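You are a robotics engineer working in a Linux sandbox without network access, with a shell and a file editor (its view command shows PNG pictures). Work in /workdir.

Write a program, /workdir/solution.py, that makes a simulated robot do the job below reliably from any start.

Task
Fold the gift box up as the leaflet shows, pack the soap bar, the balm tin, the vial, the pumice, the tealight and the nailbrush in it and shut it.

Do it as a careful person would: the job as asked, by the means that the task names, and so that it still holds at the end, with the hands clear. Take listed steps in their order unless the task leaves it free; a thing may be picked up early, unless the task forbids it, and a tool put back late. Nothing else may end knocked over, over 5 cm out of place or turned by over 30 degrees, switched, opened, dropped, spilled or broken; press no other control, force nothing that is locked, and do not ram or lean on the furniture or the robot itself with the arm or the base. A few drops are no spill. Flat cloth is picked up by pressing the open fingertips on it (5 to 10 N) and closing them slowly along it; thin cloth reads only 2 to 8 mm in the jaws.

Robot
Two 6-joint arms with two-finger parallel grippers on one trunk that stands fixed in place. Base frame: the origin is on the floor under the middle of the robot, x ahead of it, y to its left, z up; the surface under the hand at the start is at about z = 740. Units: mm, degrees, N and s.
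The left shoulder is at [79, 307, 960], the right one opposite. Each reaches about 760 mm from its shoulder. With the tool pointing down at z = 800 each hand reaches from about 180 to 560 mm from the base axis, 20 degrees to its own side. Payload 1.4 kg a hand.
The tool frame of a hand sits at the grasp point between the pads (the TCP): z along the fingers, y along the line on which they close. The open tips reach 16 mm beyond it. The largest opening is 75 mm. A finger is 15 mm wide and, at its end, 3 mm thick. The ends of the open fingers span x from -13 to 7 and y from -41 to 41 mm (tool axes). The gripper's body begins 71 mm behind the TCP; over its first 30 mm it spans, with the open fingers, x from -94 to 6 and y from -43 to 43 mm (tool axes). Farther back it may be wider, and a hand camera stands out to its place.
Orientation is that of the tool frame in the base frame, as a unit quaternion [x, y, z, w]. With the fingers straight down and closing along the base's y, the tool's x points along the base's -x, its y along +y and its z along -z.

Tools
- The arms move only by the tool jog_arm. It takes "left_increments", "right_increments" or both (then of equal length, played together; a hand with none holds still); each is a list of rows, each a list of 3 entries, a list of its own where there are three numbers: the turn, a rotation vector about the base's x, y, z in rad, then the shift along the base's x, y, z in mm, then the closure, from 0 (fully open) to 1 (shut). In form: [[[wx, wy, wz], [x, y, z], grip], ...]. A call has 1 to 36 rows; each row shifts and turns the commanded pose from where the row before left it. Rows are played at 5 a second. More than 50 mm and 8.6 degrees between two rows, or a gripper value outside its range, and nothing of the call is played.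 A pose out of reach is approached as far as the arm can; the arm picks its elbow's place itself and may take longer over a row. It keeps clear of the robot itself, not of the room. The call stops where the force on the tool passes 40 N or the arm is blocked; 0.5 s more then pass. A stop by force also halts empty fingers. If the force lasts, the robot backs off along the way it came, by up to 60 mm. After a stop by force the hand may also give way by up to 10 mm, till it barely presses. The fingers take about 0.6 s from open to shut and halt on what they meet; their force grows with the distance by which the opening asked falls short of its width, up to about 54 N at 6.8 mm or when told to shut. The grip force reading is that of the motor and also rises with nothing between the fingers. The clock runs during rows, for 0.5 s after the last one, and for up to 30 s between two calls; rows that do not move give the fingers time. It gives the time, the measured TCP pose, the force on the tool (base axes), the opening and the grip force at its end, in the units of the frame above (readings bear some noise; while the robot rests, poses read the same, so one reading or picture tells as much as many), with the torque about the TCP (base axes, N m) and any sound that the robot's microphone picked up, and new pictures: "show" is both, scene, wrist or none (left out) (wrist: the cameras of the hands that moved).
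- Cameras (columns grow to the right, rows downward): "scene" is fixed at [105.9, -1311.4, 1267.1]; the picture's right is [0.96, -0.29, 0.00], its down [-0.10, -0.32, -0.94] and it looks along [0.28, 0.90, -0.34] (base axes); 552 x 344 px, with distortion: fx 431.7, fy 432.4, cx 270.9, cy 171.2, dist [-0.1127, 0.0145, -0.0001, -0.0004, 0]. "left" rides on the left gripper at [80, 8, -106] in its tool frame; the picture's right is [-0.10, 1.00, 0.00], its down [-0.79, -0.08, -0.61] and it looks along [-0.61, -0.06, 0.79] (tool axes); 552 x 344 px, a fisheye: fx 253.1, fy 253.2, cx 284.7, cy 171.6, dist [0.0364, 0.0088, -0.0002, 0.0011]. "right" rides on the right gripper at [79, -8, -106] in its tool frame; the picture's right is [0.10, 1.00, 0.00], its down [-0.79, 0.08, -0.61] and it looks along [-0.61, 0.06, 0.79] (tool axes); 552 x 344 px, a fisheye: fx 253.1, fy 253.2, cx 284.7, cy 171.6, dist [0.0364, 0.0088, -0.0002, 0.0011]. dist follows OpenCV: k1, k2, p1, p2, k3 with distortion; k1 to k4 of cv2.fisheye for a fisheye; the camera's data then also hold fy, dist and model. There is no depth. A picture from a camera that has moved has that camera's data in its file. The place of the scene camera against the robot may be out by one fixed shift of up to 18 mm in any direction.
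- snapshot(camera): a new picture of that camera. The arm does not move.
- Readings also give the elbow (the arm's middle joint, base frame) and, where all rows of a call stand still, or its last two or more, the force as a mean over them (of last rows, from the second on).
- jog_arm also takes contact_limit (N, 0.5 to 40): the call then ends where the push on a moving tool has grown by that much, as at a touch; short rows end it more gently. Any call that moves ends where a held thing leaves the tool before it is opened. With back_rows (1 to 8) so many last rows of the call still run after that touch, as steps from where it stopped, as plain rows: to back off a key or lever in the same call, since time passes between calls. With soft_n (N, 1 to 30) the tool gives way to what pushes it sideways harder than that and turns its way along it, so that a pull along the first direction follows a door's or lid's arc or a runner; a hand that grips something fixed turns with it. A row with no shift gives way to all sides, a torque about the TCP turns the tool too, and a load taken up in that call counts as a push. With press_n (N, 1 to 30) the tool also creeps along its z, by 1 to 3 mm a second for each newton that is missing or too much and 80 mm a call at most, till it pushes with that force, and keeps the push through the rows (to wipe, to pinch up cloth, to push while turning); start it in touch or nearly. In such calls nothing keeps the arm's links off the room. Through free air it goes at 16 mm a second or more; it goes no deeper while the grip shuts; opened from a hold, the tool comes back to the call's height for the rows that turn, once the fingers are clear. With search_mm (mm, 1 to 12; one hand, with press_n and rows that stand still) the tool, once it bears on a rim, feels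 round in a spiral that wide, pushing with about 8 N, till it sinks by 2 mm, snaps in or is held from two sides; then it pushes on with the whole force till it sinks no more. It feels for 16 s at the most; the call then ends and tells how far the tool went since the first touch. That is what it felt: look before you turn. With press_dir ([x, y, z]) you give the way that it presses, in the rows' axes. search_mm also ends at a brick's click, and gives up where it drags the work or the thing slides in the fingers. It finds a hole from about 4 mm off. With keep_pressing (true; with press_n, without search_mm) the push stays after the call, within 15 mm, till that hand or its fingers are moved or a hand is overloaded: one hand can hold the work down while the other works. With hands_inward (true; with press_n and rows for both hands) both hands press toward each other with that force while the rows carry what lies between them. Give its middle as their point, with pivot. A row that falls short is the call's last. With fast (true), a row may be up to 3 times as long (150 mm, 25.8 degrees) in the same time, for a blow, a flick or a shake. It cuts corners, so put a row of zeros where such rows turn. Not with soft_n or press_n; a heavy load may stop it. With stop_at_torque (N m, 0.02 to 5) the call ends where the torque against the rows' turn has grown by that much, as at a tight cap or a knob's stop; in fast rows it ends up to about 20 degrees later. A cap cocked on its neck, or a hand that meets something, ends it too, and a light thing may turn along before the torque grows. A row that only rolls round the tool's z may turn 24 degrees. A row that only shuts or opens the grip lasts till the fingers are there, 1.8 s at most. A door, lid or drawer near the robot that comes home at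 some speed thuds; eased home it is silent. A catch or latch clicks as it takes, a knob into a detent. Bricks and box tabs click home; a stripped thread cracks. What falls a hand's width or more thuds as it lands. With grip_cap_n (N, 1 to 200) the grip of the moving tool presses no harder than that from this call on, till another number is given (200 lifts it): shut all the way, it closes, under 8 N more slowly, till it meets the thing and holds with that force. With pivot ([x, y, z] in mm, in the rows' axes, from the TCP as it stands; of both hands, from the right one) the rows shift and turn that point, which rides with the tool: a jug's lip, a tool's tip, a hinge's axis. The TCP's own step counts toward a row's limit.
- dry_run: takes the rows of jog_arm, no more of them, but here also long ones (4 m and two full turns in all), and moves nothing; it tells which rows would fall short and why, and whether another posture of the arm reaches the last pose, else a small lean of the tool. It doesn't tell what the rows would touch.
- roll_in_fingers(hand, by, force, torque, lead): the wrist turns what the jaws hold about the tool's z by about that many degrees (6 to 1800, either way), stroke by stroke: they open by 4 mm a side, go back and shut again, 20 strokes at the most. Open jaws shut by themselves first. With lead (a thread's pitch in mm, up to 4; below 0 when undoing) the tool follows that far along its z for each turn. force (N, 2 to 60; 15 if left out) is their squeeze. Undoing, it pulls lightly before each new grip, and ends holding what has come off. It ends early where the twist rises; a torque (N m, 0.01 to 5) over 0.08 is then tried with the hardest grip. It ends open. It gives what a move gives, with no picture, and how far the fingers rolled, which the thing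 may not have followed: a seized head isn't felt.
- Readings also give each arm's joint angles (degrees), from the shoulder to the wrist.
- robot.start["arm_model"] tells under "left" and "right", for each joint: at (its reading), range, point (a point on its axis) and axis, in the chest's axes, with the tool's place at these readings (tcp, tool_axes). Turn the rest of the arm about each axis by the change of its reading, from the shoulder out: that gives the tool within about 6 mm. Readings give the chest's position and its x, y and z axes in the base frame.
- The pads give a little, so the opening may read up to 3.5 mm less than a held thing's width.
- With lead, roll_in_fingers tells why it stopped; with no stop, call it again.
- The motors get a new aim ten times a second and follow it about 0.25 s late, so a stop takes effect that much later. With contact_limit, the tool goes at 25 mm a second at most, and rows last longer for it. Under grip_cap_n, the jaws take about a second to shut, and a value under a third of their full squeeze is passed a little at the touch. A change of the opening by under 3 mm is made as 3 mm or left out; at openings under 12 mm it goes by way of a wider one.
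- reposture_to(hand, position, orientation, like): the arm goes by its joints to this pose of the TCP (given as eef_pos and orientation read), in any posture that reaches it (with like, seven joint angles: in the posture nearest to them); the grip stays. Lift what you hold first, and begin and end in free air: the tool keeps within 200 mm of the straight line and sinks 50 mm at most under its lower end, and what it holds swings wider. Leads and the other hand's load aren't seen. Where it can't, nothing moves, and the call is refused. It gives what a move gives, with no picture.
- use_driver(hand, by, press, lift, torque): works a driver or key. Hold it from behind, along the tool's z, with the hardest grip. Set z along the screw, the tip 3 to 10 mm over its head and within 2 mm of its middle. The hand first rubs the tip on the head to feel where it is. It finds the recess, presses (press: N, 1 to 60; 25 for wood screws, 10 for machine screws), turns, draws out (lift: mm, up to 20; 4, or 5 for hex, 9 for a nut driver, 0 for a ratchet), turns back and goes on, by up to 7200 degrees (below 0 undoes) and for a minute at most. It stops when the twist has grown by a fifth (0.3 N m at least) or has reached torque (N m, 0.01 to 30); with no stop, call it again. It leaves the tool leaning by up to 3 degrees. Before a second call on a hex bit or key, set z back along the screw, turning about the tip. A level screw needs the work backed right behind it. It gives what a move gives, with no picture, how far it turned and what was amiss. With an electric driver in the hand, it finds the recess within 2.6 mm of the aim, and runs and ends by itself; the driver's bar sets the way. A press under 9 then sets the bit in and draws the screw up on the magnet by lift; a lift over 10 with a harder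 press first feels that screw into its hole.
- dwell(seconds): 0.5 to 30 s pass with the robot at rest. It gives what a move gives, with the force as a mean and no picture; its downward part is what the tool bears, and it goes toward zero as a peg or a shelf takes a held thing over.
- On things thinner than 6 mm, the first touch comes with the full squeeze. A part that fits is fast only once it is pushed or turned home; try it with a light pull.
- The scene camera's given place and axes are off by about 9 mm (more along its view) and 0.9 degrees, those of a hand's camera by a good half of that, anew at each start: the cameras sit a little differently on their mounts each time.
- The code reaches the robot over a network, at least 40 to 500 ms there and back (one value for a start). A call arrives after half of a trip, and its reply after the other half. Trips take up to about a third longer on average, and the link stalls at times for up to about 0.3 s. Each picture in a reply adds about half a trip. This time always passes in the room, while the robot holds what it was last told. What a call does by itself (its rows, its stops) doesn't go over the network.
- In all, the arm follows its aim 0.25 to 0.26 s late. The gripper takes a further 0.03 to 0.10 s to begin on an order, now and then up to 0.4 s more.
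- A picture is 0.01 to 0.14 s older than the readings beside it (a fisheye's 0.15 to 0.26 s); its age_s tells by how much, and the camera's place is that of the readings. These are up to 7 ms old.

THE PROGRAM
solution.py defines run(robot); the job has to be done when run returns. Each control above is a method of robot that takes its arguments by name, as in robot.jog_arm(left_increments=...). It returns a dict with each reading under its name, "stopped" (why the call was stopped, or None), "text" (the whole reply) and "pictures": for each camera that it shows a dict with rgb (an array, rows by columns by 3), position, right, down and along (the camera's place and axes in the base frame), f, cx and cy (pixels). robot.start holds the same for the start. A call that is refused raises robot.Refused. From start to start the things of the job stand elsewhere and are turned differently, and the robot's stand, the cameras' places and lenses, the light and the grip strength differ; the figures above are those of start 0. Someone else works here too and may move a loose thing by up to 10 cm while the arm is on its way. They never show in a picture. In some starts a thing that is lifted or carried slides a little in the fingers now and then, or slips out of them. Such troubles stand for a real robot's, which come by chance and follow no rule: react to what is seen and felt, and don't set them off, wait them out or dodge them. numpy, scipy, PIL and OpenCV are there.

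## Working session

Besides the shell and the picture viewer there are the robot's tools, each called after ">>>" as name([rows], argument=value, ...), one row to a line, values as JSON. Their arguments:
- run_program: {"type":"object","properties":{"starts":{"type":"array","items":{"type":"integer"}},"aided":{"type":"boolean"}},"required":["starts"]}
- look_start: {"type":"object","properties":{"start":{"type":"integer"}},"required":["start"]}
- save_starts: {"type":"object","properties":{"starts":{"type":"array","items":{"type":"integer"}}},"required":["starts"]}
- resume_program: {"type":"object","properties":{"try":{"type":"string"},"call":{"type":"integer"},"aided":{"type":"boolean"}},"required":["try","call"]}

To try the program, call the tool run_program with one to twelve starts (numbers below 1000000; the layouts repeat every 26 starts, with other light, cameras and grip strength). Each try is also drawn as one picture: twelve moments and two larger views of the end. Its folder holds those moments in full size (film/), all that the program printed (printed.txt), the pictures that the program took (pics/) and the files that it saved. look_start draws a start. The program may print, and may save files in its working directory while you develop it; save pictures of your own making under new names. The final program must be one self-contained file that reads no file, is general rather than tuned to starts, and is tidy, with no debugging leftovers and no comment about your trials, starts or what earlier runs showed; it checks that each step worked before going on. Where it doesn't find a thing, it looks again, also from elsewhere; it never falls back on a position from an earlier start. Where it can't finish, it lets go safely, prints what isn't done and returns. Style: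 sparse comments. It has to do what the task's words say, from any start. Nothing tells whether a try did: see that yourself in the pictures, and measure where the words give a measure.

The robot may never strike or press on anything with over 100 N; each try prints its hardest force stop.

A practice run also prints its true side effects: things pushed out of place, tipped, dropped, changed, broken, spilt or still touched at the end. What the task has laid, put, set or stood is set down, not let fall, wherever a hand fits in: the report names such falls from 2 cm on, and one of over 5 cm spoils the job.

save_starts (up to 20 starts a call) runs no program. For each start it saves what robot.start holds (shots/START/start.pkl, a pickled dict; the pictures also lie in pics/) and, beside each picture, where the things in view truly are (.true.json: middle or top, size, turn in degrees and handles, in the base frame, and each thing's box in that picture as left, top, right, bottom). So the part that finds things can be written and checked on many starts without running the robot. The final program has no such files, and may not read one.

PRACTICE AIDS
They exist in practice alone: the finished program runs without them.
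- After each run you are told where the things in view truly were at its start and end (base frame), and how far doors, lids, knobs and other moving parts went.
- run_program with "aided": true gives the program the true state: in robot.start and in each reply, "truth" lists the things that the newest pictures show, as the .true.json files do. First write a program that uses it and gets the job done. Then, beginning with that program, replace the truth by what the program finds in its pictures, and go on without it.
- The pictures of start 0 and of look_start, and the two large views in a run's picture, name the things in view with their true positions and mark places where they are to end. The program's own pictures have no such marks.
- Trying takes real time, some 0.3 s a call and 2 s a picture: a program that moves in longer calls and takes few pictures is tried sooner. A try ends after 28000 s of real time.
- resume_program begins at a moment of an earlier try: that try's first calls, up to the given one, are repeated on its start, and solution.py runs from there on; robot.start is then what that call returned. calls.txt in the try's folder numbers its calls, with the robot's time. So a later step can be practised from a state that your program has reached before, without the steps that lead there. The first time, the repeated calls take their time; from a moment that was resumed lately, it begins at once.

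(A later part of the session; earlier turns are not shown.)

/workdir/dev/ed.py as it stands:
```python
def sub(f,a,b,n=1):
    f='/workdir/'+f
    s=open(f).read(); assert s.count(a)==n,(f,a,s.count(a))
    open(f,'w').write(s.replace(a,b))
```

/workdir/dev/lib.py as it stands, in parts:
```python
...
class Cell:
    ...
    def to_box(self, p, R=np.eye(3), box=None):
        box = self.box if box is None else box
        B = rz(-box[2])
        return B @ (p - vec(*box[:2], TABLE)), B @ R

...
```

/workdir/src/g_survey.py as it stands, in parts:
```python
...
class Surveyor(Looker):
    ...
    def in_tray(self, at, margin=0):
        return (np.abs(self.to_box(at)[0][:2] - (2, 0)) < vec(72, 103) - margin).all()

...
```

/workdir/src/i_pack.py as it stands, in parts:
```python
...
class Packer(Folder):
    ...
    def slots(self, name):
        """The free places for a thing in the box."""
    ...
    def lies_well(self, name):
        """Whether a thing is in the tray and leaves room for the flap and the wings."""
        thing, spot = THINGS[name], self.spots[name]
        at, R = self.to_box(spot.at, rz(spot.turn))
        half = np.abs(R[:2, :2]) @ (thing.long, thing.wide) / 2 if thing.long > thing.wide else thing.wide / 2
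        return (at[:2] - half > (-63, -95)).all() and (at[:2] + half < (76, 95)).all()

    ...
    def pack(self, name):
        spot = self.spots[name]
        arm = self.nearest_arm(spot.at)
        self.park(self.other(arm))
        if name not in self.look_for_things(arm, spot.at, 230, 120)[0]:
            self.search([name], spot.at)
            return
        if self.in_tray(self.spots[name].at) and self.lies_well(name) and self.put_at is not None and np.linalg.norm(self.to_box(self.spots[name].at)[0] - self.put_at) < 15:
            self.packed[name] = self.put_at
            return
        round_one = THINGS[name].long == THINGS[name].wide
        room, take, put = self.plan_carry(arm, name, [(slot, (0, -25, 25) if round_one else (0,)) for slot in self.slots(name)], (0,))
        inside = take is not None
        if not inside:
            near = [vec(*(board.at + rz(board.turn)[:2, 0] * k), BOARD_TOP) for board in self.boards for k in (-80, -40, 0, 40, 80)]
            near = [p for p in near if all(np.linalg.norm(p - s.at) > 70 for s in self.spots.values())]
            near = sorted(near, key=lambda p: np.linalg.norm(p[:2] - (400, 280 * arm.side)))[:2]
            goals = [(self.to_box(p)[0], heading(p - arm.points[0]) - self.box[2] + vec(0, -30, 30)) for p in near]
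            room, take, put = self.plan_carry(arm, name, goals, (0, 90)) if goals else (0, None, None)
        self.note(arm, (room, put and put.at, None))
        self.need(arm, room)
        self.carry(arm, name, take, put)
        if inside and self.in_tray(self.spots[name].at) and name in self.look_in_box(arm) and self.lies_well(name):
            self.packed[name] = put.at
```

```bash
cd /workdir && cat src/f_moves.py
```

```text
# ---------------------------------------------------------------- keeping clear


def make_hand():
    """Balls that cover a hand: place in the tool frame, radius, and the finger that carries each (or 0)."""
    balls = []
    for s in (1, -1):
        for h, t in ((2, 3.2), (14, 5.5), (28, 8.3), (42, 13.5), (56, 19), (68, 24)):
            balls += [(7 - t / 2, s * t / 2, 16 - h, t / 2, s), (-h / 2, s * t / 3, 16 - h, 1 + t / 3, s),
                      (-5 - h, s * t / 4, 16 - h, 1 + t / 3, s)]
        balls.append((-87, s * 21, -56, 8, s))
    balls += [(x, s * y, z, 9, 0) for x, y, z in ((-85, 35, -76), (-58, 36, -75), (-32, 37, -73), (-4, 34, -69), (-44, 25, -112)) for s in (1, -1)]
    balls += [(x, 0, z, r, 0) for x, z, r in ((-88, -72, 9), (-88, -107, 9), (-2, -75, 9), (-2, -112, 9), (-44, -95, 22), (-43, -130, 22),
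                                              (32, -120, 9), (60, -126, 9), (80, -110, 10), (92, -121, 13))]
    return np.array(balls, float)


HAND = make_hand()
FINGERS = int(np.count_nonzero(HAND[:, 4]))
# Balls over the forearm and the two links of the wrist, each in its own frame.
LINKS = (vec((0, 27, -243, 80), (0, 12, -150, 32), (0, 25, -105, 34), (0, 16, -50, 40), (0, -3, 0, 48)),
         vec((0, -49, 70, 27), (0, -77, 56, 28), *[(s * x, y, z, r) for x, y, z, r in ((20, -25, 4, 27), (21, -72, 85, 11), (11, -91, 82, 15)) for s in (1, -1)]),
         vec((17, 0, 0, 29), (-22, 0, -15, 27), (-44, 0, 8, 30)))
LINK_RADII = np.concatenate(LINKS)[:, 3]
# Something to stay above: middle, heading, half sizes and top.
Block = namedtuple("Block", "at turn half top")
TRUNK = Block(vec(-145, 0), 0, vec(300, 420), 850)
SHOULDERS = [Block(vec(60, y), 0, vec(45, 45), 1020) for y in (-300, 300)]
PARKED = vec(-12, 0, 90, 75, 90, 0)
UP = vec(0, 0, 1)
SHUT = 1.0


def tool(yaw, lean_u=0.0, lean_v=0.0):
    """Tool axes: the fingers' slanted edge faces yaw, and the hand leans toward +u and +v by so many degrees."""
    return spin(vec(-lean_v, lean_u, 0)) @ rz(yaw) @ DOWN


def beyond(block, xy):
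    """How far places lie outside a block."""
    X = np.abs((xy - block.at) @ rz(block.turn)[:2, :2]) - block.half
    return np.linalg.norm(np.maximum(X, 0), axis=-1) + np.minimum(X.max(-1), 0)


def gap_to_blocks(balls, blocks):
    gap = np.inf
    for block in blocks:
        out, over = beyond(block, balls[:, :2]), balls[:, 2] - block.top
        gap = min(gap, (np.hypot(np.maximum(out, 0), np.maximum(over, 0)) + np.minimum(np.maximum(out, over), 0) - balls[:, 3]).min())
    return gap


def closure(width):
    return 1 - width / 75


def low_corner(R, y=0.0):
    """The lowest point of a fingertip's end."""
    return vec(-0.5 - 7 * np.clip(R[2, 0] / 0.1, -1, 1), y, 16)


def make_skin():
    """Points on the four long edges of the shut fingers, from the middle of their tip."""
    h = np.arange(0, 71, 2.0)
    thick = np.interp(h, (0, 30, 40, 71), (3, 8.3, 12.8, 25.6))
    return np.concatenate([np.c_[x, s * thick, -h] for s in (1, -1) for x in (7.5 + 0 * h, -7.5 - h)])


FINGER_SKIN = make_skin()


def by_cost(*ranges):
    """All combinations of (values, best, cost per unit), the cheapest first."""
    grid = np.array(np.meshgrid(*[r[0] for r in ranges], indexing="ij"), float).reshape(len(ranges), -1).T
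    cost = sum(((grid[:, k] - best) * weight) ** 2 for k, (_, best, weight) in enumerate(ranges))
    return grid[np.argsort(cost, kind="stable")]


def arm_points(hand, p, R, at, axes):
    yaw = axes[4] * np.sign(axes[4] @ (at[4] - at[3]))
    frames = (at[3], axes[3], unit(at[3] - at[2])), (at[3], axes[3], yaw), (at[4], yaw, R[:, 2])
    return np.concatenate([p + hand @ R.T] + [o + link[:, :3] @ (x, skew(z) @ x, z) for link, (o, x, z) in zip(LINKS, frames)])


def gap_between(a, b):
    """Between two arms' balls; the robot itself keeps a margin free, going by its readings."""
    reach = a[:, None, 3] + b[None, :, 3]
    return min((cdist(a[:, :3], b[:, :3]) - reach).min(), (cdist(a[:, 4:], b[:, 4:]) - reach).min() - 3)


def paces(a, b):
    """The distance between two sets of joint angles, in steps of about a centimetre."""
    return np.abs((b - a) / (1.5, 1.5, 2, 3, 4, 6)).max(-1)


def grow_path(arm, goal, clear):
    """Grow two random trees of joint angles toward each other."""
    random, trees = np.random.default_rng(0), [[[arm.goal]], [[goal]]]

    def extend(tree, q):
        branch = tree[int(np.argmin(paces(np.array([b[-1] for b in tree]), q)))]
        q = branch[-1] + (q - branch[-1]) * min(1, 5 / (paces(branch[-1], q) + 1e-9))
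        if arm.room(q) > 0 and clear(branch[-1], q):
            tree.append(branch + [q])
            return True

    for k in range(900):
        near, far = trees[k % 2], trees[1 - k % 2]
        if extend(near, near[random.integers(len(near))][-1] + random.normal(size=6) * (12, 12, 16, 24, 24, 36)):
            while extend(far, near[-1][-1]):
                if paces(far[-1][-1], near[-1][-1]) < 1e-3:
                    rough, path = trees[0][-1] + trees[1][-1][-2::-1], [arm.goal]
                    while len(rough) > 1:
                        rough = rough[next(n for n in range(len(rough) - 1, 0, -1) if n == 1 or clear(rough[0], rough[n])):]
                        path.append(rough[0])
                    return path


class Mover(Cell):
    """Chooses poses that are in reach and clear, and travels between them."""

    def __init__(self, robot):
        super().__init__(robot)
        self.blocks = {"trunk": TRUNK}
        self.holder = self.held = self.pressing = None
        self.room, self.margin, self.upset = np.inf, 0, False
        # The options that the step at hand has taken so far.
        self.taken = []

    def rehearse(self, step, box):
        """The least room that a step would have with the box at a place; nothing moves."""
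        twin = copy(self)
        twin.arms = {name: copy(arm) for name, arm in self.arms.items()}
        twin.left, twin.right = twin.arms.values()
        twin.robot, twin.holder, twin.box, twin.angles, twin.room = None, None, box, dict(self.angles), np.inf
        for arm in twin.arms.values():
            arm.goal, arm.exit = PARKED, []
        try:
            step(twin)
        except Trouble:
            return -np.inf
        return twin.room

    def need(self, arm, room):
        self.room = min(self.room, room)
        if room < 2:
            raise Trouble(f"the {arm.name} hand has no room for its next move")

    def expect(self, arm, low, high, what):
        if self.robot and not low <= arm.width <= high:
            raise Trouble(f"the {arm.name} hand does not feel {what} between its fingers")

    def lag(self, arm, aim):
        """Where the tool has got to, from its aim."""
        p, R = self.to_box(*arm.pose())
        return p + R @ aim.point - aim.at if self.robot else np.zeros(3)

    def balls(self, arm, q=None, grip=None):
        """Balls over hand and forearm: true place, radius, and place as the readings have it."""
        local = HAND[:, :3] + np.outer(HAND[:, 4], (0, 37.5 * (1 - (arm.grip if grip is None else grip)), 0))
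        local, q = np.r_[local, arm.load[:, :3]], arm.goal if q is None else q
        true, read = arm_points(local, *arm.true_chain(q)), arm_points(local, *arm.chain(q))
        return np.c_[true, np.r_[HAND[:, 3], arm.load[:, 3], LINK_RADII], read]

    def gap_to_box(self, balls, angles, skip=()):
        P, gap = (balls[:, :3] - vec(*self.box[:2], TABLE)) @ rz(self.box[2]), np.inf
        for name, (R, t) in fold_frames(angles).items():
            if name not in skip:
                X = (P - t) @ R
                gap = min(gap, (np.hypot(np.maximum(outside(name, X[:, :2]), 0), X[:, 2] - CARD / 2) - balls[:, 3]).min())
        return gap - CARD / 2

    def gap_to_trunk(self, balls):
        return gap_to_blocks(balls[:, [4, 5, 6, 3]], [TRUNK, *SHOULDERS]) - 11.5

    def gap_to_room(self, balls):
        low = (balls[:, 2] - balls[:, 3]).min()
        return min(low - TABLE, gap_to_blocks(balls, [block for block in self.blocks.values() if block.top > low - 30]))

    def fingers(self, aim, grip=None):
        """The balls over the fingers alone, at an aim."""
        p, R = self.tool_pose(aim)
        local = HAND[:FINGERS, :3] + np.outer(HAND[:FINGERS, 4], (0, 37.5 * (1 - (aim.grip if grip is None else grip)), 0))
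        return np.c_[p + local @ R.T, HAND[:FINGERS, 3]]

    def rate(self, arm, aims, avoid=None, shapes=None, least=-np.inf):
        """The least room along aims (mm, or like amounts), and the balls that the arm sweeps."""
        q, grip, room, swept = None, arm.grip, np.inf if aims else -np.inf, []
        for aim in aims:
            q, free = arm.solve(*self.tool_pose(aim), q)
            room = min(room, 2.5 * free)
            if room < least:
                break
            grip = grip if aim.grip is None else aim.grip
            balls = self.balls(arm, q, grip)
            lead = arm.strain(q, aim.point, rz(self.box[2]) @ aim.push)
            swept += [balls[9:], self.balls(arm, q + lead, grip)[FINGERS:] if aim.push.any() else balls[-1:]]
            room = min(room, 2.5 * arm.room(q + lead), self.gap_to_room(balls[FINGERS:]), 2 - self.margin + self.gap_to_trunk(np.concatenate(swept[-2:])),
                       self.gap_to_room(balls[:FINGERS][HAND[:FINGERS, 2] < -20]),
                       *[5 + self.gap_to_box(balls[FINGERS:], shape) for shape in ([aim.shape or self.angles] + (shapes or []))])
            if avoid is not None:
                room = min(room, *[gap_between(b, avoid) - self.margin for b in swept[-2:]])
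            if room < least:
                break
        return room, np.concatenate(swept or [np.zeros((0, 7))])

    def fitting(self, arm, options, make, enough=14, **limits):
        """(room, option, swept balls): first those with room enough, in their order, then the tight ones and those tried twice."""
        tight = []
        for option in options:
            room, swept = self.rate(arm, make(*option), least=2, **limits)
            if self.taken.count((arm.name, *option)) > 1:
                room = min(room, max(2, min(room, enough) - 5))
            if room >= enough:
                yield room, option, swept
            elif room >= 2:
                tight.append((room, option, swept))
        yield from sorted(tight, key=lambda t: -t[0])

    def choose(self, arm, options, make, **limits):
        room, option, _ = next(self.fitting(arm, options, make, **limits), (0, None, None))
        self.need(arm, room)
        self.taken = self.taken + [(arm.name, *option)]
        return option

    def way(self, arm, goal, grip):
        """Joint angles to pass through on a clear way to the goal, or None."""
        if self.robot is None:
            return [goal]
        others, known = self.balls(self.other(arm)), {}

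        def gap(q):
            balls = self.balls(arm, q, min(grip, arm.grip) if paces(q, arm.goal) < min(10, paces(q, goal)) else grip)
            return vec(self.gap_to_room(balls), self.gap_to_box(balls, self.angles), gap_between(balls, others), self.gap_to_trunk(balls))

        ends = [(q, np.maximum(gap(q) - (3, 3, 1, 2), (-30, -30, -2, -3))) for q in (arm.goal, goal)]

        def free(q):
            need = np.min([least + max(0, paces(q, end) - 4) * vec(1, 1, 0.5, 0.3) for end, least in ends] + [(14, 14, 14, 5)], axis=0)
            return (gap(q) > need).all()

        def clear(a, b):
            key = a.tobytes() + b.tobytes()
            if key not in known:
                count = int(paces(a, b)) + 1
                known[key] = all(free(a + (b - a) * k / count) for k in sorted(range(1, count + 1), key=lambda k: k * 7 % count))
            return known[key]

        def asides(q):
            shifts = [vec(-out, -up, -fold, 0, 0, 0) for out in (0, 20, 45) for up, fold in ((0, 0), (8, 0), (18, 0), (30, -10))]
            return [np.clip(q + d, arm.low + 2, arm.high - 2) for d in shifts]

        paths = sorted(([arm.goal, a, b, goal] for a in asides(arm.goal) for b in asides(goal)),
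                       key=lambda path: sum(map(paces, path, path[1:])))
        path = next((p for p in paths if clear(p[0], p[1]) and clear(p[2], p[3]) and clear(p[1], p[2])), None)
        path = path or grow_path(arm, goal, clear)
        return path and path[1:]

    def travel(self, arm, goal, grip=None, alone=False, **options):
        """Go through free air to joint angles or an aim, sending the other arm aside if need be."""
        self.leave(arm)
        if isinstance(goal, Aim):
            goal, grip = self.joints(arm, goal), goal.grip
        grip, other = arm.grip if grip is None else grip, self.other(arm)
        if not alone and not other.exit and gap_between(self.balls(arm, goal, grip), self.balls(other)) < 20:
            self.park(other)
        path = self.way(arm, goal, grip)
        if path is None and not alone:
            self.park(other)
            path = self.way(arm, goal, grip)
        if path is None:
            raise Trouble(f"the {arm.name} hand finds no clear way")
        track, q0 = [], arm.goal
        for q in path:
            poses = [arm.chain(q0 + t * (q - q0))[:2] for t in np.linspace(0, 1, 7)]
            size = max(max(np.linalg.norm(b[0] - a[0]) / 40, np.linalg.norm(spin_of(b[1] @ a[1].T)) / 7.5)
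                       for a, b in zip(poses, poses[1:]))
            count = int(np.ceil(6 * size - 1e-6))
            track += [(q0 + (q - q0) * k / count, grip, np.zeros(6)) for k in range(1, count + 1)]
            q0 = q
        self.run({arm: track or [(goal, grip, np.zeros(6))]}, **{"rest": 1, **options})

    def park(self, arm):
        if arm.exit or paces(arm.goal, PARKED) > 2:
            self.travel(arm, PARKED, alone=True)

    def run(self, tracks, **options):
        """Play tracks that must not be stopped."""
        stopped = self.play(tracks, **options)
        ends = {arm: track[-1:] for arm, track in tracks.items() if track}
        if not stopped and 0 < max([0] + [paces(arm.goal, end[0][0]) for arm, end in ends.items()]) < 3:
            stopped = self.play(ends, **{**options, "rest": 2})
        if stopped:
            raise Trouble("a move was stopped: " + stopped)
        for arm, end in ends.items():
            if paces(arm.goal, end[0][0]) > 0.7:
                self.margin += 4
                raise Trouble(f"the {arm.name} hand fell short of where it was sent")

    def move(self, arm, aims, step=12.0, **options):
        self.together({arm: aims}, step, **options)

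    def together(self, plans, step=12.0, **options):
        self.run(self.sweep(plans, step), **options)

    def insist(self, arm, aims, step, **options):
        """Move through aims although card slides between the pads."""
        for aim in aims:
            stopped = self.play(self.sweep({arm: [aim]}, step), slipping=True, **options)
            if stopped:
                raise Trouble("a move was stopped: " + stopped)

    def leave(self, *arms):
        """Let go of the box."""
        plans = {arm: arm.exit for arm in arms if arm.exit}
        for arm in plans:
            arm.exit, self.holder = [], None if arm is self.holder else self.holder
        if len({len(aims) for aims in plans.values()}) > 1:
            groups = [{arm: aims} for arm, aims in plans.items()]
        else:
            groups = [plans] if plans else []
        for group in groups:
            self.together({arm: aims[:-1] for arm, aims in group.items()}, rest=2)
            self.together({arm: aims[-1:] for arm, aims in group.items()}, 14)

    def wait(self, seconds):
        if self.robot:
            self.take(self.robot.dwell(seconds=seconds))

    def back_off(self):
        """After trouble: loosen the grips and draw both hands up and away from whatever they touch."""
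        self.holder, self.upset = None, True
        for arm in self.arms.values():
            p, R = self.to_box(*arm.true_chain(arm.goal)[:2])
            grip = min(arm.grip, max(0, closure(arm.width + 16)))
            arm.exit, arm.hold, arm.load = [], None, arm.load[:0]
            away = unit(UP - R[:, 2])
            for shift in 0 * away, 30 * away, 75 * away + (0, 25 * arm.side, 0):
                if self.gap_to_box(self.balls(arm), self.angles) < 25 or p[2] < 170:
                    try:
                        self.play(self.sweep({arm: [Aim(p + shift, R, np.zeros(3), grip)]}, 8), rest=2, grip_cap_n=200)
                    except Trouble:
                        break

    def hold_aims(self, arm, force, u, v, yaw, lean_u, lean_v):
        R = tool(arm.side * yaw, lean_u, arm.side * lean_v)
        at, tip = vec(u, v, CARD), low_corner(R)
        return [Aim(at + (0, 0, 62), R, tip, 1.0), Aim(at + (0, 0, 9), R, tip), Aim(at, R, tip, push=vec(0, 0, -3)),
                Aim(at, R, tip, push=vec(0, 0, -force))]

    def prepare(self, arm, options, make, places, force):
        """Bring a hand to the start of its best option while the other presses the box's floor down at one of the places."""
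        other, best = self.other(arm), (0, None, None)
        leans = by_cost((range(-80, 81, 20), -20, 0.4), (range(-45, 16, 15), -10, 1), (range(0, 41, 10), 20, 1),
                        (range(len(places)), 0, 15))
        holds = [(*places[int(k)], *o) for *o, k in leans[:200]]
        if self.holder is other and self.held[:2] in places:
            holds.insert(0, self.held)

        def pressing(*hold):
            down = self.hold_aims(other, force, *hold)
            fingers = self.fingers(down[-1], SHUT)
            return down[::-3] if min(self.gap_to_box(fingers, shape, ("floor",)) for shape in shapes) > 6 else []

        for room, option, swept in islice(self.fitting(arm, options, make), 8):
            shapes = [aim.shape for aim in make(*option) if aim.shape] + [self.angles]
            free, hold, _ = next(self.fitting(other, holds, pressing, 10, avoid=swept, shapes=shapes), (0, None, None))
            best = max(best, (min(room, free), option, hold), key=lambda b: b[0])
            if best[0] >= 10:
                break
        self.note(arm, best)
        room, option, hold = best
        self.need(arm, room)
        self.taken = self.taken + [(arm.name, *option), (other.name, *hold)]
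        if self.holder is not other or hold is not self.held:
            self.leave(other)
        self.travel(arm, make(*option)[0])
        down = self.hold_aims(other, force, *hold)
        if self.holder is None:
            self.travel(other, down[0], alone=True)
            self.move(other, down[1:2], 16)
        self.move(other, down[3 if self.holder else 2:], 5, rest=1)
        self.holder, self.held, self.pressing = other, hold, down[-1]
        other.exit = [down[2], down[1], down[0]._replace(grip=None)]
        return option

    def note(self, arm, best):
        pass
```

```bash
cd /workdir && cat > dev/p4.py <<'EOF'
from ed import sub
sub('/workdir/src/i_pack.py', '''        if self.in_tray(self.spots[name].at) and self.lies_well(name) and self.put_at is not None and np.linalg.norm(self.to_box(self.spots[name].at)[0] - self.put_at) < 15:
            self.packed[name] = self.put_at
            return
''', '''        for slot in self.slots(name):
            if self.lies_well(name) and np.linalg.norm((self.to_box(self.spots[name].at)[0] - slot)[:2]) < 15:
                self.packed[name] = slot
                return
''')
EOF
cd dev && python p4.py && cd .. && python dev/build.py && cat dev/ghost.py && cat src/g_look.py src/g_survey.py
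```

```text
Traceback (most recent call last):
  File "/workdir/dev/p4.py", line 2, in <module>
    sub('/workdir/src/i_pack.py', '''        if self.in_tray(self.spots[name].at) and self.lies_well(name) and self.put_at is not None and np.linalg.norm(self.to_box(self.spots[name].at)[0] - self.put_at) < 15:
    ~~~^^^^^^^^^^^^^^^^^^^^^^^^^^^^^^^^^^^^^^^^^^^^^^^^^^^^^^^^^^^^^^^^^^^^^^^^^^^^^^^^^^^^^^^^^^^^^^^^^^^^^^^^^^^^^^^^^^^^^^^^^^^^^^^^^^^^^^^^^^^^^^^^^^^^^^^^^^^^^^^^^^^^^^^^^^^^^^^^^^^^^^^^^^^^^^^^^^^^^^^^^^^
  File "/workdir/dev/ed.py", line 3, in sub
    s=open(f).read(); assert s.count(a)==n,(f,a,s.count(a))
      ~~~~^^^
FileNotFoundError: [Errno 2] No such file or directory: '/workdir//workdir/src/i_pack.py'
```

```bash
cd /workdir && sed -i "s#'/workdir/src/#'src/#" dev/p4.py && cd dev && python p4.py && cd .. && python dev/build.py && cat dev/ghost.py && cat src/g_look.py src/g_survey.py
```

```text
import os,sys,pickle,time,traceback; sys.path.insert(0,'/workdir/dev')
import numpy as np
from lib import *
import lib
np.set_printoptions(precision=0,suppress=True,linewidth=170)
LAY=pickle.load(open('/workdir/dev/layouts.pkl','rb'))
class Rob:
    def __init__(s,i): s.start=pickle.load(open(f'/workdir/shots/{i}/start.pkl','rb'))
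class Ghost(Job):
    rows=0; notes=[]; pics=0; verbose=False
    def play(self,tracks,rest=0,**o):
        n=max(len(t) for t in tracks.values())+rest; self.rows+=n+2.5
        for arm,t in tracks.items():
            if t: arm.goal,arm.grip,arm.bias=t[-1]; arm.q=arm.goal.copy(); arm.width=75*(1-arm.grip)
        return None
    def photograph(self,arm,goal=None):
        if goal is not None: self.travel(arm,goal,0.0,rest=2)
        self.pics+=1; self.shots=[Shot(arm,arm.q,None)]
    def glimpse_box(self,*a): pass
    def see_box(self,*a): return dict(share=1,count=100,spread=dict.fromkeys(CREASES,1))
    def expect(self,*a): pass
    def wait(self,s): self.rows+=5*s
    def lock_front(self,arm,pinch):
        r=self.robot; c=self.clicks
        try: super().lock_front(arm,pinch)
        except Trouble as e:
            if 'click' not in str(e): raise
            self.move(arm,[pinch._replace(at=pinch.at+60*UP,grip=None)],14)
    def carry(self,arm,name,take,put):
        super().carry(arm,name,take,put)
        d=heading(put.R[:,0])-heading(take.R[:,0]); s=self.spots[name]
        self.set_spot(name,Spot(self.to_world(put.at)[0],s.turn+d,1))
    def spot_things(self,arm,pic,middle,reach):
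        return [n for n,s in self.spots.items() if np.abs(s.at-middle)[:2].max()<reach]
    def slide_box(self,way):
        self.notes=self.notes+[f"slide{way[-1]}"]; super().slide_box(way)
    def tell(self,tag,*a):
        if self.robot and tag.startswith('TROUBLE'): self.notes=self.notes+['!'+tag[8:50]]
        if self.robot and self.verbose and tag.startswith('reh'): print(tag)
    def note(self,arm,b):
        if self.robot: self.notes=self.notes+[f"{arm.name[0]}{b[0]:.0f}"]
def ghost(i,cls=Ghost):
    c=cls(Rob(i)); L=pickle.loads(pickle.dumps(LAY[i%26])); G=np.array(eval(os.environ.get('GAUGE','0,0')),float)
    L['shirt']=L['shirt']+G
    for x in [L['box'],*L['boards'],*L['items'].values()]: x[:2]+=G
    c.box=L['box'].copy()
    c.boards=[Block(b[:2],b[2],BOARD,748) for b in L['boards']]
    at=L['shirt']+(198+146,-590)
    c.blocks.update(enumerate(c.boards+[Block(at,0,vec(146,250),TABLE+45),Block(at,0,vec(121,225),TABLE+120)]+[Block(p,0,vec(h,h),TABLE+z) for p in (L['shirt'],L['shirt']+(12,-1134)) for h,z in ((80,45),(55,120))]))
    for n,it in L['items'].items(): c.set_spot([k for k in THINGS if n in k or k in n][0],Spot(vec(*it[:2],748),it[2],1))
    return c
def survey(starts=range(26),first=1,last=99,cls=Ghost):
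    for i in starts:
        c=ghost(i,cls); t=time.time(); b0=c.box.copy(); res='ok'
        try:
            for k,(n,f) in enumerate(STEPS.items()):
                if first<=k<=last: c.notes=c.notes+[f'|{k}']; t1=time.time(); f(c); c.notes=c.notes+[f'({time.time()-t1:.0f}s)']*(time.time()-t1>20)
        except Trouble as e: res='FAIL '+str(e)
        print(i,b0,res,f'{c.rows/5:.0f}s p{c.pics} cpu{time.time()-t:.0f}',' '.join(c.notes).replace('.','').replace('  ',' '),flush=True)
if __name__=='__main__': survey([int(a) for a in sys.argv[1:]])


# ---------------------------------------------------------------- looking

# The table as a grid of cells: rows along x, columns along y.
CELL = 4.0
GRID = np.stack(np.meshgrid(np.arange(0, 1000, CELL), np.arange(-760, 760, CELL), indexing="ij"), -1)
# A hand picture with the joint angles that it was taken at.
Shot = namedtuple("Shot", "arm q pic")
# Views of the blank in postures like those of the work: target u and v, distance, yaw, pitch and sideways lean.
BLANK_VIEWS = ((60, 0, 340, -70, 0, 0), (-110, -30, 220, -105, 0, 0), (0, 60, 220, -35, 0, 35),
               (200, 0, 240, 0, 30, 0), (170, 60, 240, 0, 15, 30), (0, 60, 220, 105, 0, 0))


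def from_above(pic, camera, xy, z):
    """A picture's colours at places on a level plane, and which of them it shows from steeply enough."""
    d = np.concatenate([xy, np.full(xy.shape[:-1] + (1,), z)], -1) - camera[0]
    uv = pic.pixels(d @ camera[1])
    rgb = cv2.remap(cv2.GaussianBlur(pic.rgb, (0, 0), 0.7), *uv.astype(np.float32).transpose(2, 0, 1), cv2.INTER_LINEAR)
    return rgb, pic.holds(uv) & (uv[..., 1] < 245) & (unit(d)[..., 2] < -0.42)


def stamp(outlines, yaw, size):
    """Outlines turned by yaw and drawn as grid cells round the middle of a square."""
    mask = np.zeros((2 * size + 1,) * 2, np.uint8)
    for outline in outlines:
        cv2.fillPoly(mask, [np.rint(16 * ((outline @ rz(yaw)[:2, :2].T)[:, ::-1] / CELL + size)).astype(np.int32)], 1, shift=4)
    return mask


def best_match(votes, outlines, yaws):
    """Where outlines lie on cells that vote for them, with a rim of cells against: (share of agreement, place and yaw)."""
    size, found = int(max(np.linalg.norm(o, axis=1).max() for o in outlines) / CELL) + 8, []
    for yaw in yaws:
        mask = stamp(outlines, yaw, size)
        kernel = 2.0 * mask - cv2.dilate(mask, np.ones((13, 13)))
        score = cv2.filter2D(votes.astype(np.float32), -1, kernel, borderType=cv2.BORDER_CONSTANT) / np.abs(kernel).sum()
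        found.append((score.max(), vec(*GRID[np.unravel_index(score.argmax(), score.shape)], yaw)))
    return max(found, key=lambda f: f[0])


class Looker(Mover):
    """Finds things with the hands' cameras."""

    def __init__(self, robot):
        super().__init__(robot)
        self.shots = []
        self.balance = {hand: white_balance(robot.start["pictures"][hand]) for hand in HANDS}

    def photograph(self, arm, goal=None):
        if goal is not None:
            self.travel(arm, goal, 0.0)
        self.wait(1.3)
        pic = develop(self.robot.snapshot(camera=arm.name)["pictures"][arm.name], self.balance[arm.name])
        self.shots.append(Shot(arm, arm.q - BACKLASH * arm.trend, pic))
        return pic

    def votes(self, judge, z=TABLE):
        """The mean over the pictures of what judge says of each cell's colour; 0 is no opinion."""
        total, count = 0.0, 1e-6
        for arm, q, pic in self.shots:
            rgb, shown = from_above(pic, arm.camera(q=q), GRID, z)
            vote = judge(rgb, pic) * shown
            total, count = total + vote, count + np.abs(vote)
        return total / count

    def view_aim(self, arm, target, far, yaw, pitch, lean=0.0):
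        """An aim from which the hand's camera has a point of the box frame in the clear part of its picture."""
        out = heading(self.to_world(target)[0] - arm.points[0]) - self.box[2]
        R = rz(out) @ ry(-pitch) @ rx(-arm.side * lean) @ rz(yaw) @ DOWN
        return Aim(target - far * R @ arm.mount[1] @ unit(vec(0, -0.3, 1)), R, arm.mount[0], 0.0)

    def view(self, arm, target, far, yaw, pitch, lean=0, shun=()):
        """The possible view that is nearest to the one asked for, and its yaw."""
        def aims(far, yaw, pitch, lean):
            aim = self.view_aim(arm, target, far, yaw, pitch, lean)
            if any(abs(yaw - y) < 40 for y in shun) or aim.at[2] - target[2] < 0.55 * far:
                return []
            fingers = self.fingers(aim)
            return [aim] if min(self.gap_to_box(fingers, self.angles), self.gap_to_room(fingers)) > 25 else []

        other = self.other(arm)
        views = by_cost((far + vec(-40, 0, 60), far, 0.3), (range(-105, 106, 35), yaw, 0.4), (range(-15, 46, 15), pitch, 1),
                        (np.unique([0, lean / 2, lean]), lean, 1.2))
        view = self.choose(arm, views, aims, enough=20, avoid=self.balls(other) if other.exit else None)
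        return aims(*view)[0], view[1]

    def find_box(self):
        """Look over the table till the box is seen."""
        self.shots, frames = [], fold_frames(self.angles)
        outlines = [(flat @ frames[name][0].T + frames[name][1])[:, :2] for name, flat in BORDERS.items()]
        for inward, lift, pitch in ((38, 10, 0), (15, 0, 10), (55, 0, 20)):
            for arm in self.arms.values():
                self.learn_mount(arm, self.photograph(arm, vec(inward, lift, 85, 95 - lift - pitch, 90, 0)))
                self.photograph(arm, vec(inward - 45, lift, 85, 90 - lift - pitch, 90, 0))
            votes = self.votes(lambda rgb, pic: is_card(rgb) - 1.0 * is_ground(rgb))
            share, box = best_match(votes, outlines, range(-90, 91, 5))
            if share > 0.45:
                self.box = box
                self.forget_box(12, 3)
                return
        raise Trouble("the box is not to be seen")

    def calibrate(self):
        """Learn each arm's errors from views of the flat blank."""
        for arm in self.arms.values():
            s, good, bad = arm.side, 0, 0
            for u, v, far, yaw, pitch, lean in BLANK_VIEWS * 2:
                pic = self.photograph(arm, self.view(arm, vec(u, s * v, 0), far, s * yaw, pitch, lean)[0])
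                self.learn_mount(arm, pic)
                good, bad = (good + 1, 0) if self.see_box(arm, pic) else (good, bad + 1)
                self.saw(arm, pic, {})
                if good == len(BLANK_VIEWS):
                    break
                if bad == 2:
                    self.find_box()
            else:
                raise Trouble(f"the {arm.name} hand's camera does not make out the flat box")

    def look(self, arm, target, loose, far):
        """Find the box's place and its loose creases (name: spread), from another side if need be."""
        if not self.other(arm).exit:
            self.park(self.other(arm))
        tried, (mm, deg) = [], (35, 9) if self.upset else (10, 4)
        for attempt in range(5):
            if attempt == 3:
                self.find_box()
                self.park(self.other(arm))
                tried, mm, deg = [], 20, 6
            aim, yaw = self.view(arm, target, far, -35 * arm.side, 0, shun=tried)
            pic, before, fits = self.photograph(arm, aim), self.belief, []
            tried.append(yaw)
            for afresh in (False, True):
                if afresh:
                    self.glimpse_box(arm, pic, loose, mm, deg)
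                self.forget_box(6, 2)
                fit = self.see_box(arm, pic, {name: 4 for name in loose})
                if fit and fit["share"] > 0.7 - 0.06 * attempt:
                    fits.append((fit["count"] * fit["share"], fit, self.belief))
                self.belief = before
            if fits:
                _, self.last_fit, self.belief = max(fits, key=lambda f: f[0])
            self.saw(arm, pic, loose)
            if fits:
                self.upset = False
                return self.last_fit
        raise Trouble("the box does not look as it should")

    def saw(self, *a):
        pass


# ---------------------------------------------------------------- the things to pack

COLOURS = dict(cream=(245, 243, 228), green=(140, 185, 146), orange=(245, 196, 122), yellow=(228, 203, 145), label=(238, 215, 207),
               white=(242, 240, 240), grey=(210, 207, 199), lilac=(242, 214, 252), bristle=(122, 114, 98), wood=(208, 179, 132))
# Sizes, the height of its pattern, the least match that counts, and the pattern's parts: colour, place, length, width (0: a disc).
Thing = namedtuple("Thing", "long wide high mark least parts")
THINGS = {
    "soap bar": Thing(55, 36, 19, 19, 0.28, (("cream", 0, 55, 35), ("green", 0, 24, 35))),
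    "balm tin": Thing(41, 41, 18, 18, 0.4, (("orange", 0, 38, 0),)),
    "vial": Thing(61, 30, 18, 17, 0.34, (("yellow", 6, 45, 27), ("label", 6, 29, 16), ("white", -24, 14, 15))),
    "pumice": Thing(56, 36, 19, 14, 0.5, (("grey", 0, 55, 35),)),
    "tealight": Thing(38, 38, 16, 15, 0.55, (("lilac", 0, 38, 0),)),
    "nailbrush": Thing(62, 28, 19, 15, 0.42, (("bristle", 0, 56, 22),)),
}
BOARD, BOARD_TOP = vec(130, 60), TABLE + 8
# Where a thing lies (x, y and the height that it rests on), its heading, and how well its pattern matched.
Spot = namedtuple("Spot", "at turn score")


def likeness(rgb, colour, white):
    """How much each colour is like a named one, from 0 to 1, in a picture that clips at white."""
    seen = np.minimum(rgb, white)
    gain = (seen[..., 1] + 1) / min(COLOURS[colour][1], white[1])
    (red, blue), (red0, blue0) = tints(seen), tints(np.minimum(np.multiply.outer(gain, COLOURS[colour]), white))
    light = np.log(gain) / np.where(gain > 1, 0.28, 0.8 if colour == "bristle" else 0.4)
    return np.exp(-((red - red0) ** 2 + (blue - blue0) ** 2) / (2 * 0.1 ** 2) - light ** 2 / 2).astype(np.float32)


def square(middle, reach, cell):
    steps = np.arange(-round(reach / cell), round(reach / cell) + 1) * cell
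    return np.stack(np.meshgrid(steps, steps, indexing="ij"), -1) + middle


def edge_ways(layers, cell, faint):
    """For each cell a vector at twice its edge's heading, of about unit length unless the edge is faint."""
    gx, gy = np.gradient(ndimage.gaussian_filter(layers, (0, 1.5 / cell, 1.5 / cell)), cell, axis=(1, 2))
    ways = ((gx + 1j * gy) ** 2).sum(0) / ((gx ** 2 + gy ** 2).sum(0) + faint ** 2)
    return np.dstack([ways.real, ways.imag]).astype(np.float32)


@lru_cache(maxsize=None)
def pattern(name, yaw, cell):
    """Kernels for a thing's edges and for each of its coloured parts."""
    along, across = np.moveaxis(square(0, 38, cell) @ rz(yaw)[:2, :2], -1, 0)
    masks = []
    for _, at, long, wide in THINGS[name].parts:
        out = np.maximum(np.abs(along - at) - long / 2, np.abs(across) - wide / 2) if wide else np.hypot(along - at, across) - long / 2
        inside = np.clip(0.5 - out / cell, 0, 1).astype(np.float32)
        masks = [mask * (1 - inside) for mask in masks] + [inside]
    ways = edge_ways(np.array(masks), cell, 0.3)
    return ways / np.linalg.norm(ways, axis=-1).sum(), [mask / mask.sum() for mask in masks]


def match_thing(name, pic, camera, middle, reach, cell, yaws, taken):
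    thing, best, places = THINGS[name], Spot(middle, 0, 0), square(middle[:2], reach, cell)
    rgb, shown = from_above(pic, camera, square(middle[:2], reach + 38, cell), middle[2] + thing.mark)
    ways = edge_ways(np.array([*tints(rgb), 0.5 * np.log(rgb.mean(-1) + 20)]), cell, 0.012) * shown[..., None]
    likes = [likeness(rgb, part[0], pic.white) * shown for part in thing.parts]
    free = np.all([np.linalg.norm(places - at[:2], axis=-1) > 25 for at in taken], 0)
    for yaw in yaws if thing.long > thing.wide else (0,):
        edges, masks = pattern(name, int(yaw), cell)
        colours = np.maximum([cv2.matchTemplate(like, mask, cv2.TM_CCORR) for like, mask in zip(likes, masks)], 0)
        score = cv2.matchTemplate(ways, edges, cv2.TM_CCORR) * colours.prod(0) ** (0.4 / len(masks)) * free
        if score.max() > best.score:
            best = Spot(vec(*places[np.unravel_index(score.argmax(), score.shape)], middle[2]), yaw, score.max())
    return best


def spot_thing(name, pic, camera, middle, reach, taken):
    """The best match for a thing within reach of a place, lying at that place's height and not on places taken."""
    rough = match_thing(name, pic, camera, middle, reach, 2, range(0, 360, 12), taken)
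    return match_thing(name, pic, camera, rough.at, 4, 1, rough.turn + np.arange(-10, 11, 2), taken)


def corners(half):
    return half * vec((1, 1), (-1, 1), (-1, -1), (1, -1))


class Surveyor(Looker):
    """Knows where the boards, the things on them and whatever else is on the table lie."""

    def __init__(self, robot):
        super().__init__(robot)
        self.boards, self.spots = [], {}

    def find_boards(self):
        wood = self.votes(lambda rgb, pic: (likeness(rgb, "wood", pic.white) > 0.5) - 1.0 * is_table(rgb), BOARD_TOP)
        self.boards = []
        for _ in range(2):
            share, at = best_match(wood, [corners(BOARD)], range(0, 180, 2))
            if share > 0.35:
                self.boards.append(Block(at[:2], at[2], BOARD, BOARD_TOP))
                wood[beyond(self.boards[-1], GRID) < 0] = -1

    def find_clutter(self):
        """Blocks round all that stands on the table besides the blank, the boards and the things."""
        votes = self.votes(lambda rgb, pic: is_table(rgb) - 0.02 * (is_ground(rgb) | is_card(rgb)))
        parts = ndimage.label(ndimage.binary_opening(votes > 0, iterations=2))[0]
        table = np.argwhere(parts == np.bincount(parts[parts > 0]).argmax())
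        top = cv2.fillConvexPoly(np.zeros(votes.shape, np.uint8), cv2.convexHull(table[:, ::-1].astype(np.int32)), 1)
        flat = (GRID - self.box[:2]) @ rz(self.box[2])[:2, :2]
        known = [outside(name, flat) for name in PANELS] + [beyond(block, GRID) for block in self.boards]
        known += [np.linalg.norm(GRID - spot.at[:2], axis=-1) - 35 for spot in self.spots.values()]
        parts, count = ndimage.label(ndimage.binary_opening((votes < 0) & (top > 0) & (np.min(known, 0) > 10), iterations=3))
        blocks = []
        for k in range(1, count + 1):
            at, size, angle = cv2.minAreaRect(GRID[parts == k].astype(np.float32))
            half = vec(*size) / 2 + 4
            blocks += [Block(vec(*at), angle, half, TABLE + 45), Block(vec(*at), angle, np.maximum(half - 25, 0), TABLE + min(120, 2 * min(half)))]
        return blocks

    def in_tray(self, at, margin=0):
        return (np.abs(self.to_box(at)[0][:2] - (2, 0)) < vec(72, 103) - margin).all()

    def spot_things(self, arm, pic, middle, reach):
        """Note the things that a picture shows near a place, and name them."""
        camera, seen = arm.camera(), []

        def find(name):
            taken = [self.spots[n].at for n in seen]
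            spot = spot_thing(name, pic, camera, vec(*middle[:2], TABLE + 5), reach, taken)
            around = square(spot.at[:2], 44, 4)
            rgb = from_above(pic, camera, around, BOARD_TOP)[0][np.linalg.norm(around - spot.at[:2], axis=-1) > 36]
            wood = (likeness(rgb, "wood", pic.white) > 0.5).mean() > 0.3
            height = TABLE + CARD if self.in_tray(spot.at) else BOARD_TOP if wood else TABLE
            spot = spot_thing(name, pic, camera, vec(*spot.at[:2], height), 8, taken)
            moved = np.linalg.norm((spot.at - self.spots[name].at)[:2]) if name in self.spots else 50
            return spot.score / THINGS[name].least * np.interp(moved, (10, 20, 130, 200), (1.4, 1, 1, 0.8)), spot

        found = {name: find(name) for name in THINGS}
        while found and found[name := max(found, key=lambda n: found[n][0])][0] > 1:
            self.set_spot(name, found.pop(name)[1])
            seen.append(name)
            found.update({n: find(n) for n, (_, spot) in found.items() if np.linalg.norm((spot.at - self.spots[name].at)[:2]) < 25})
        self.spotted(arm, pic, {**{n: f[1] for n, f in found.items()}, **{n: self.spots[n] for n in seen}}, seen)
        return seen

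    def spotted(self, *a):
        pass

    def set_spot(self, name, spot):
        thing, self.spots[name] = THINGS[name], spot
        self.blocks[name] = Block(spot.at[:2], spot.turn, vec(thing.long, thing.wide) / 2, spot.at[2] + thing.high)

    def nearest_arm(self, at):
        return self.left if at[1] > self.box[1] / 2 else self.right

    def look_for_things(self, arm, place, far, reach, shun=()):
        if self.in_tray(place, -60):
            self.park(self.other(arm))
        aim, yaw = self.view(arm, self.to_box(vec(*place[:2], BOARD_TOP + 10))[0], far, 0, 0, shun=shun)
        return self.spot_things(arm, self.photograph(arm, aim), place, reach), yaw

    def search(self, names, near):
        """Look for things near a place first, then over the box, then all over the table, with either camera."""
        places = sorted((vec(x, y, TABLE) for x in (300, 450, 600) for y in range(-525, 526, 150)), key=lambda p: np.linalg.norm(p[:2] - near[:2]))
        looks = [(self.nearest_arm(p), p) for p in [near, *places[:4], self.to_world(np.zeros(3))[0], *places[4:]]]
        looks.insert(3, (self.other(looks[0][0]), near))
        for arm, place in looks:
            try:
                names = set(names) - set(self.look_for_things(arm, place, 290, 150)[0])
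            except Trouble:
                continue
            if not names:
                return
        raise Trouble("not to be found: " + ", ".join(sorted(names)))

    def survey(self):
        self.blocks["unknown"] = Block(WORK[:2], 0, vec(900, 900), TABLE + 30)
        self.find_box()
        self.calibrate()
        self.find_boards()
        for board in self.boards:
            self.look_for_things(self.nearest_arm(board.at), vec(*board.at, TABLE), 290, 130)
        missing = [name for name in THINGS if name not in self.spots]
        if missing:
            bare = min(self.boards or [TRUNK], key=lambda b: sum(beyond(b, spot.at[:2]) < 0 for spot in self.spots.values()))
            self.search(missing, vec(*bare.at, TABLE))
        del self.blocks["unknown"]
        self.blocks.update(enumerate(self.boards + self.find_clutter()))
```

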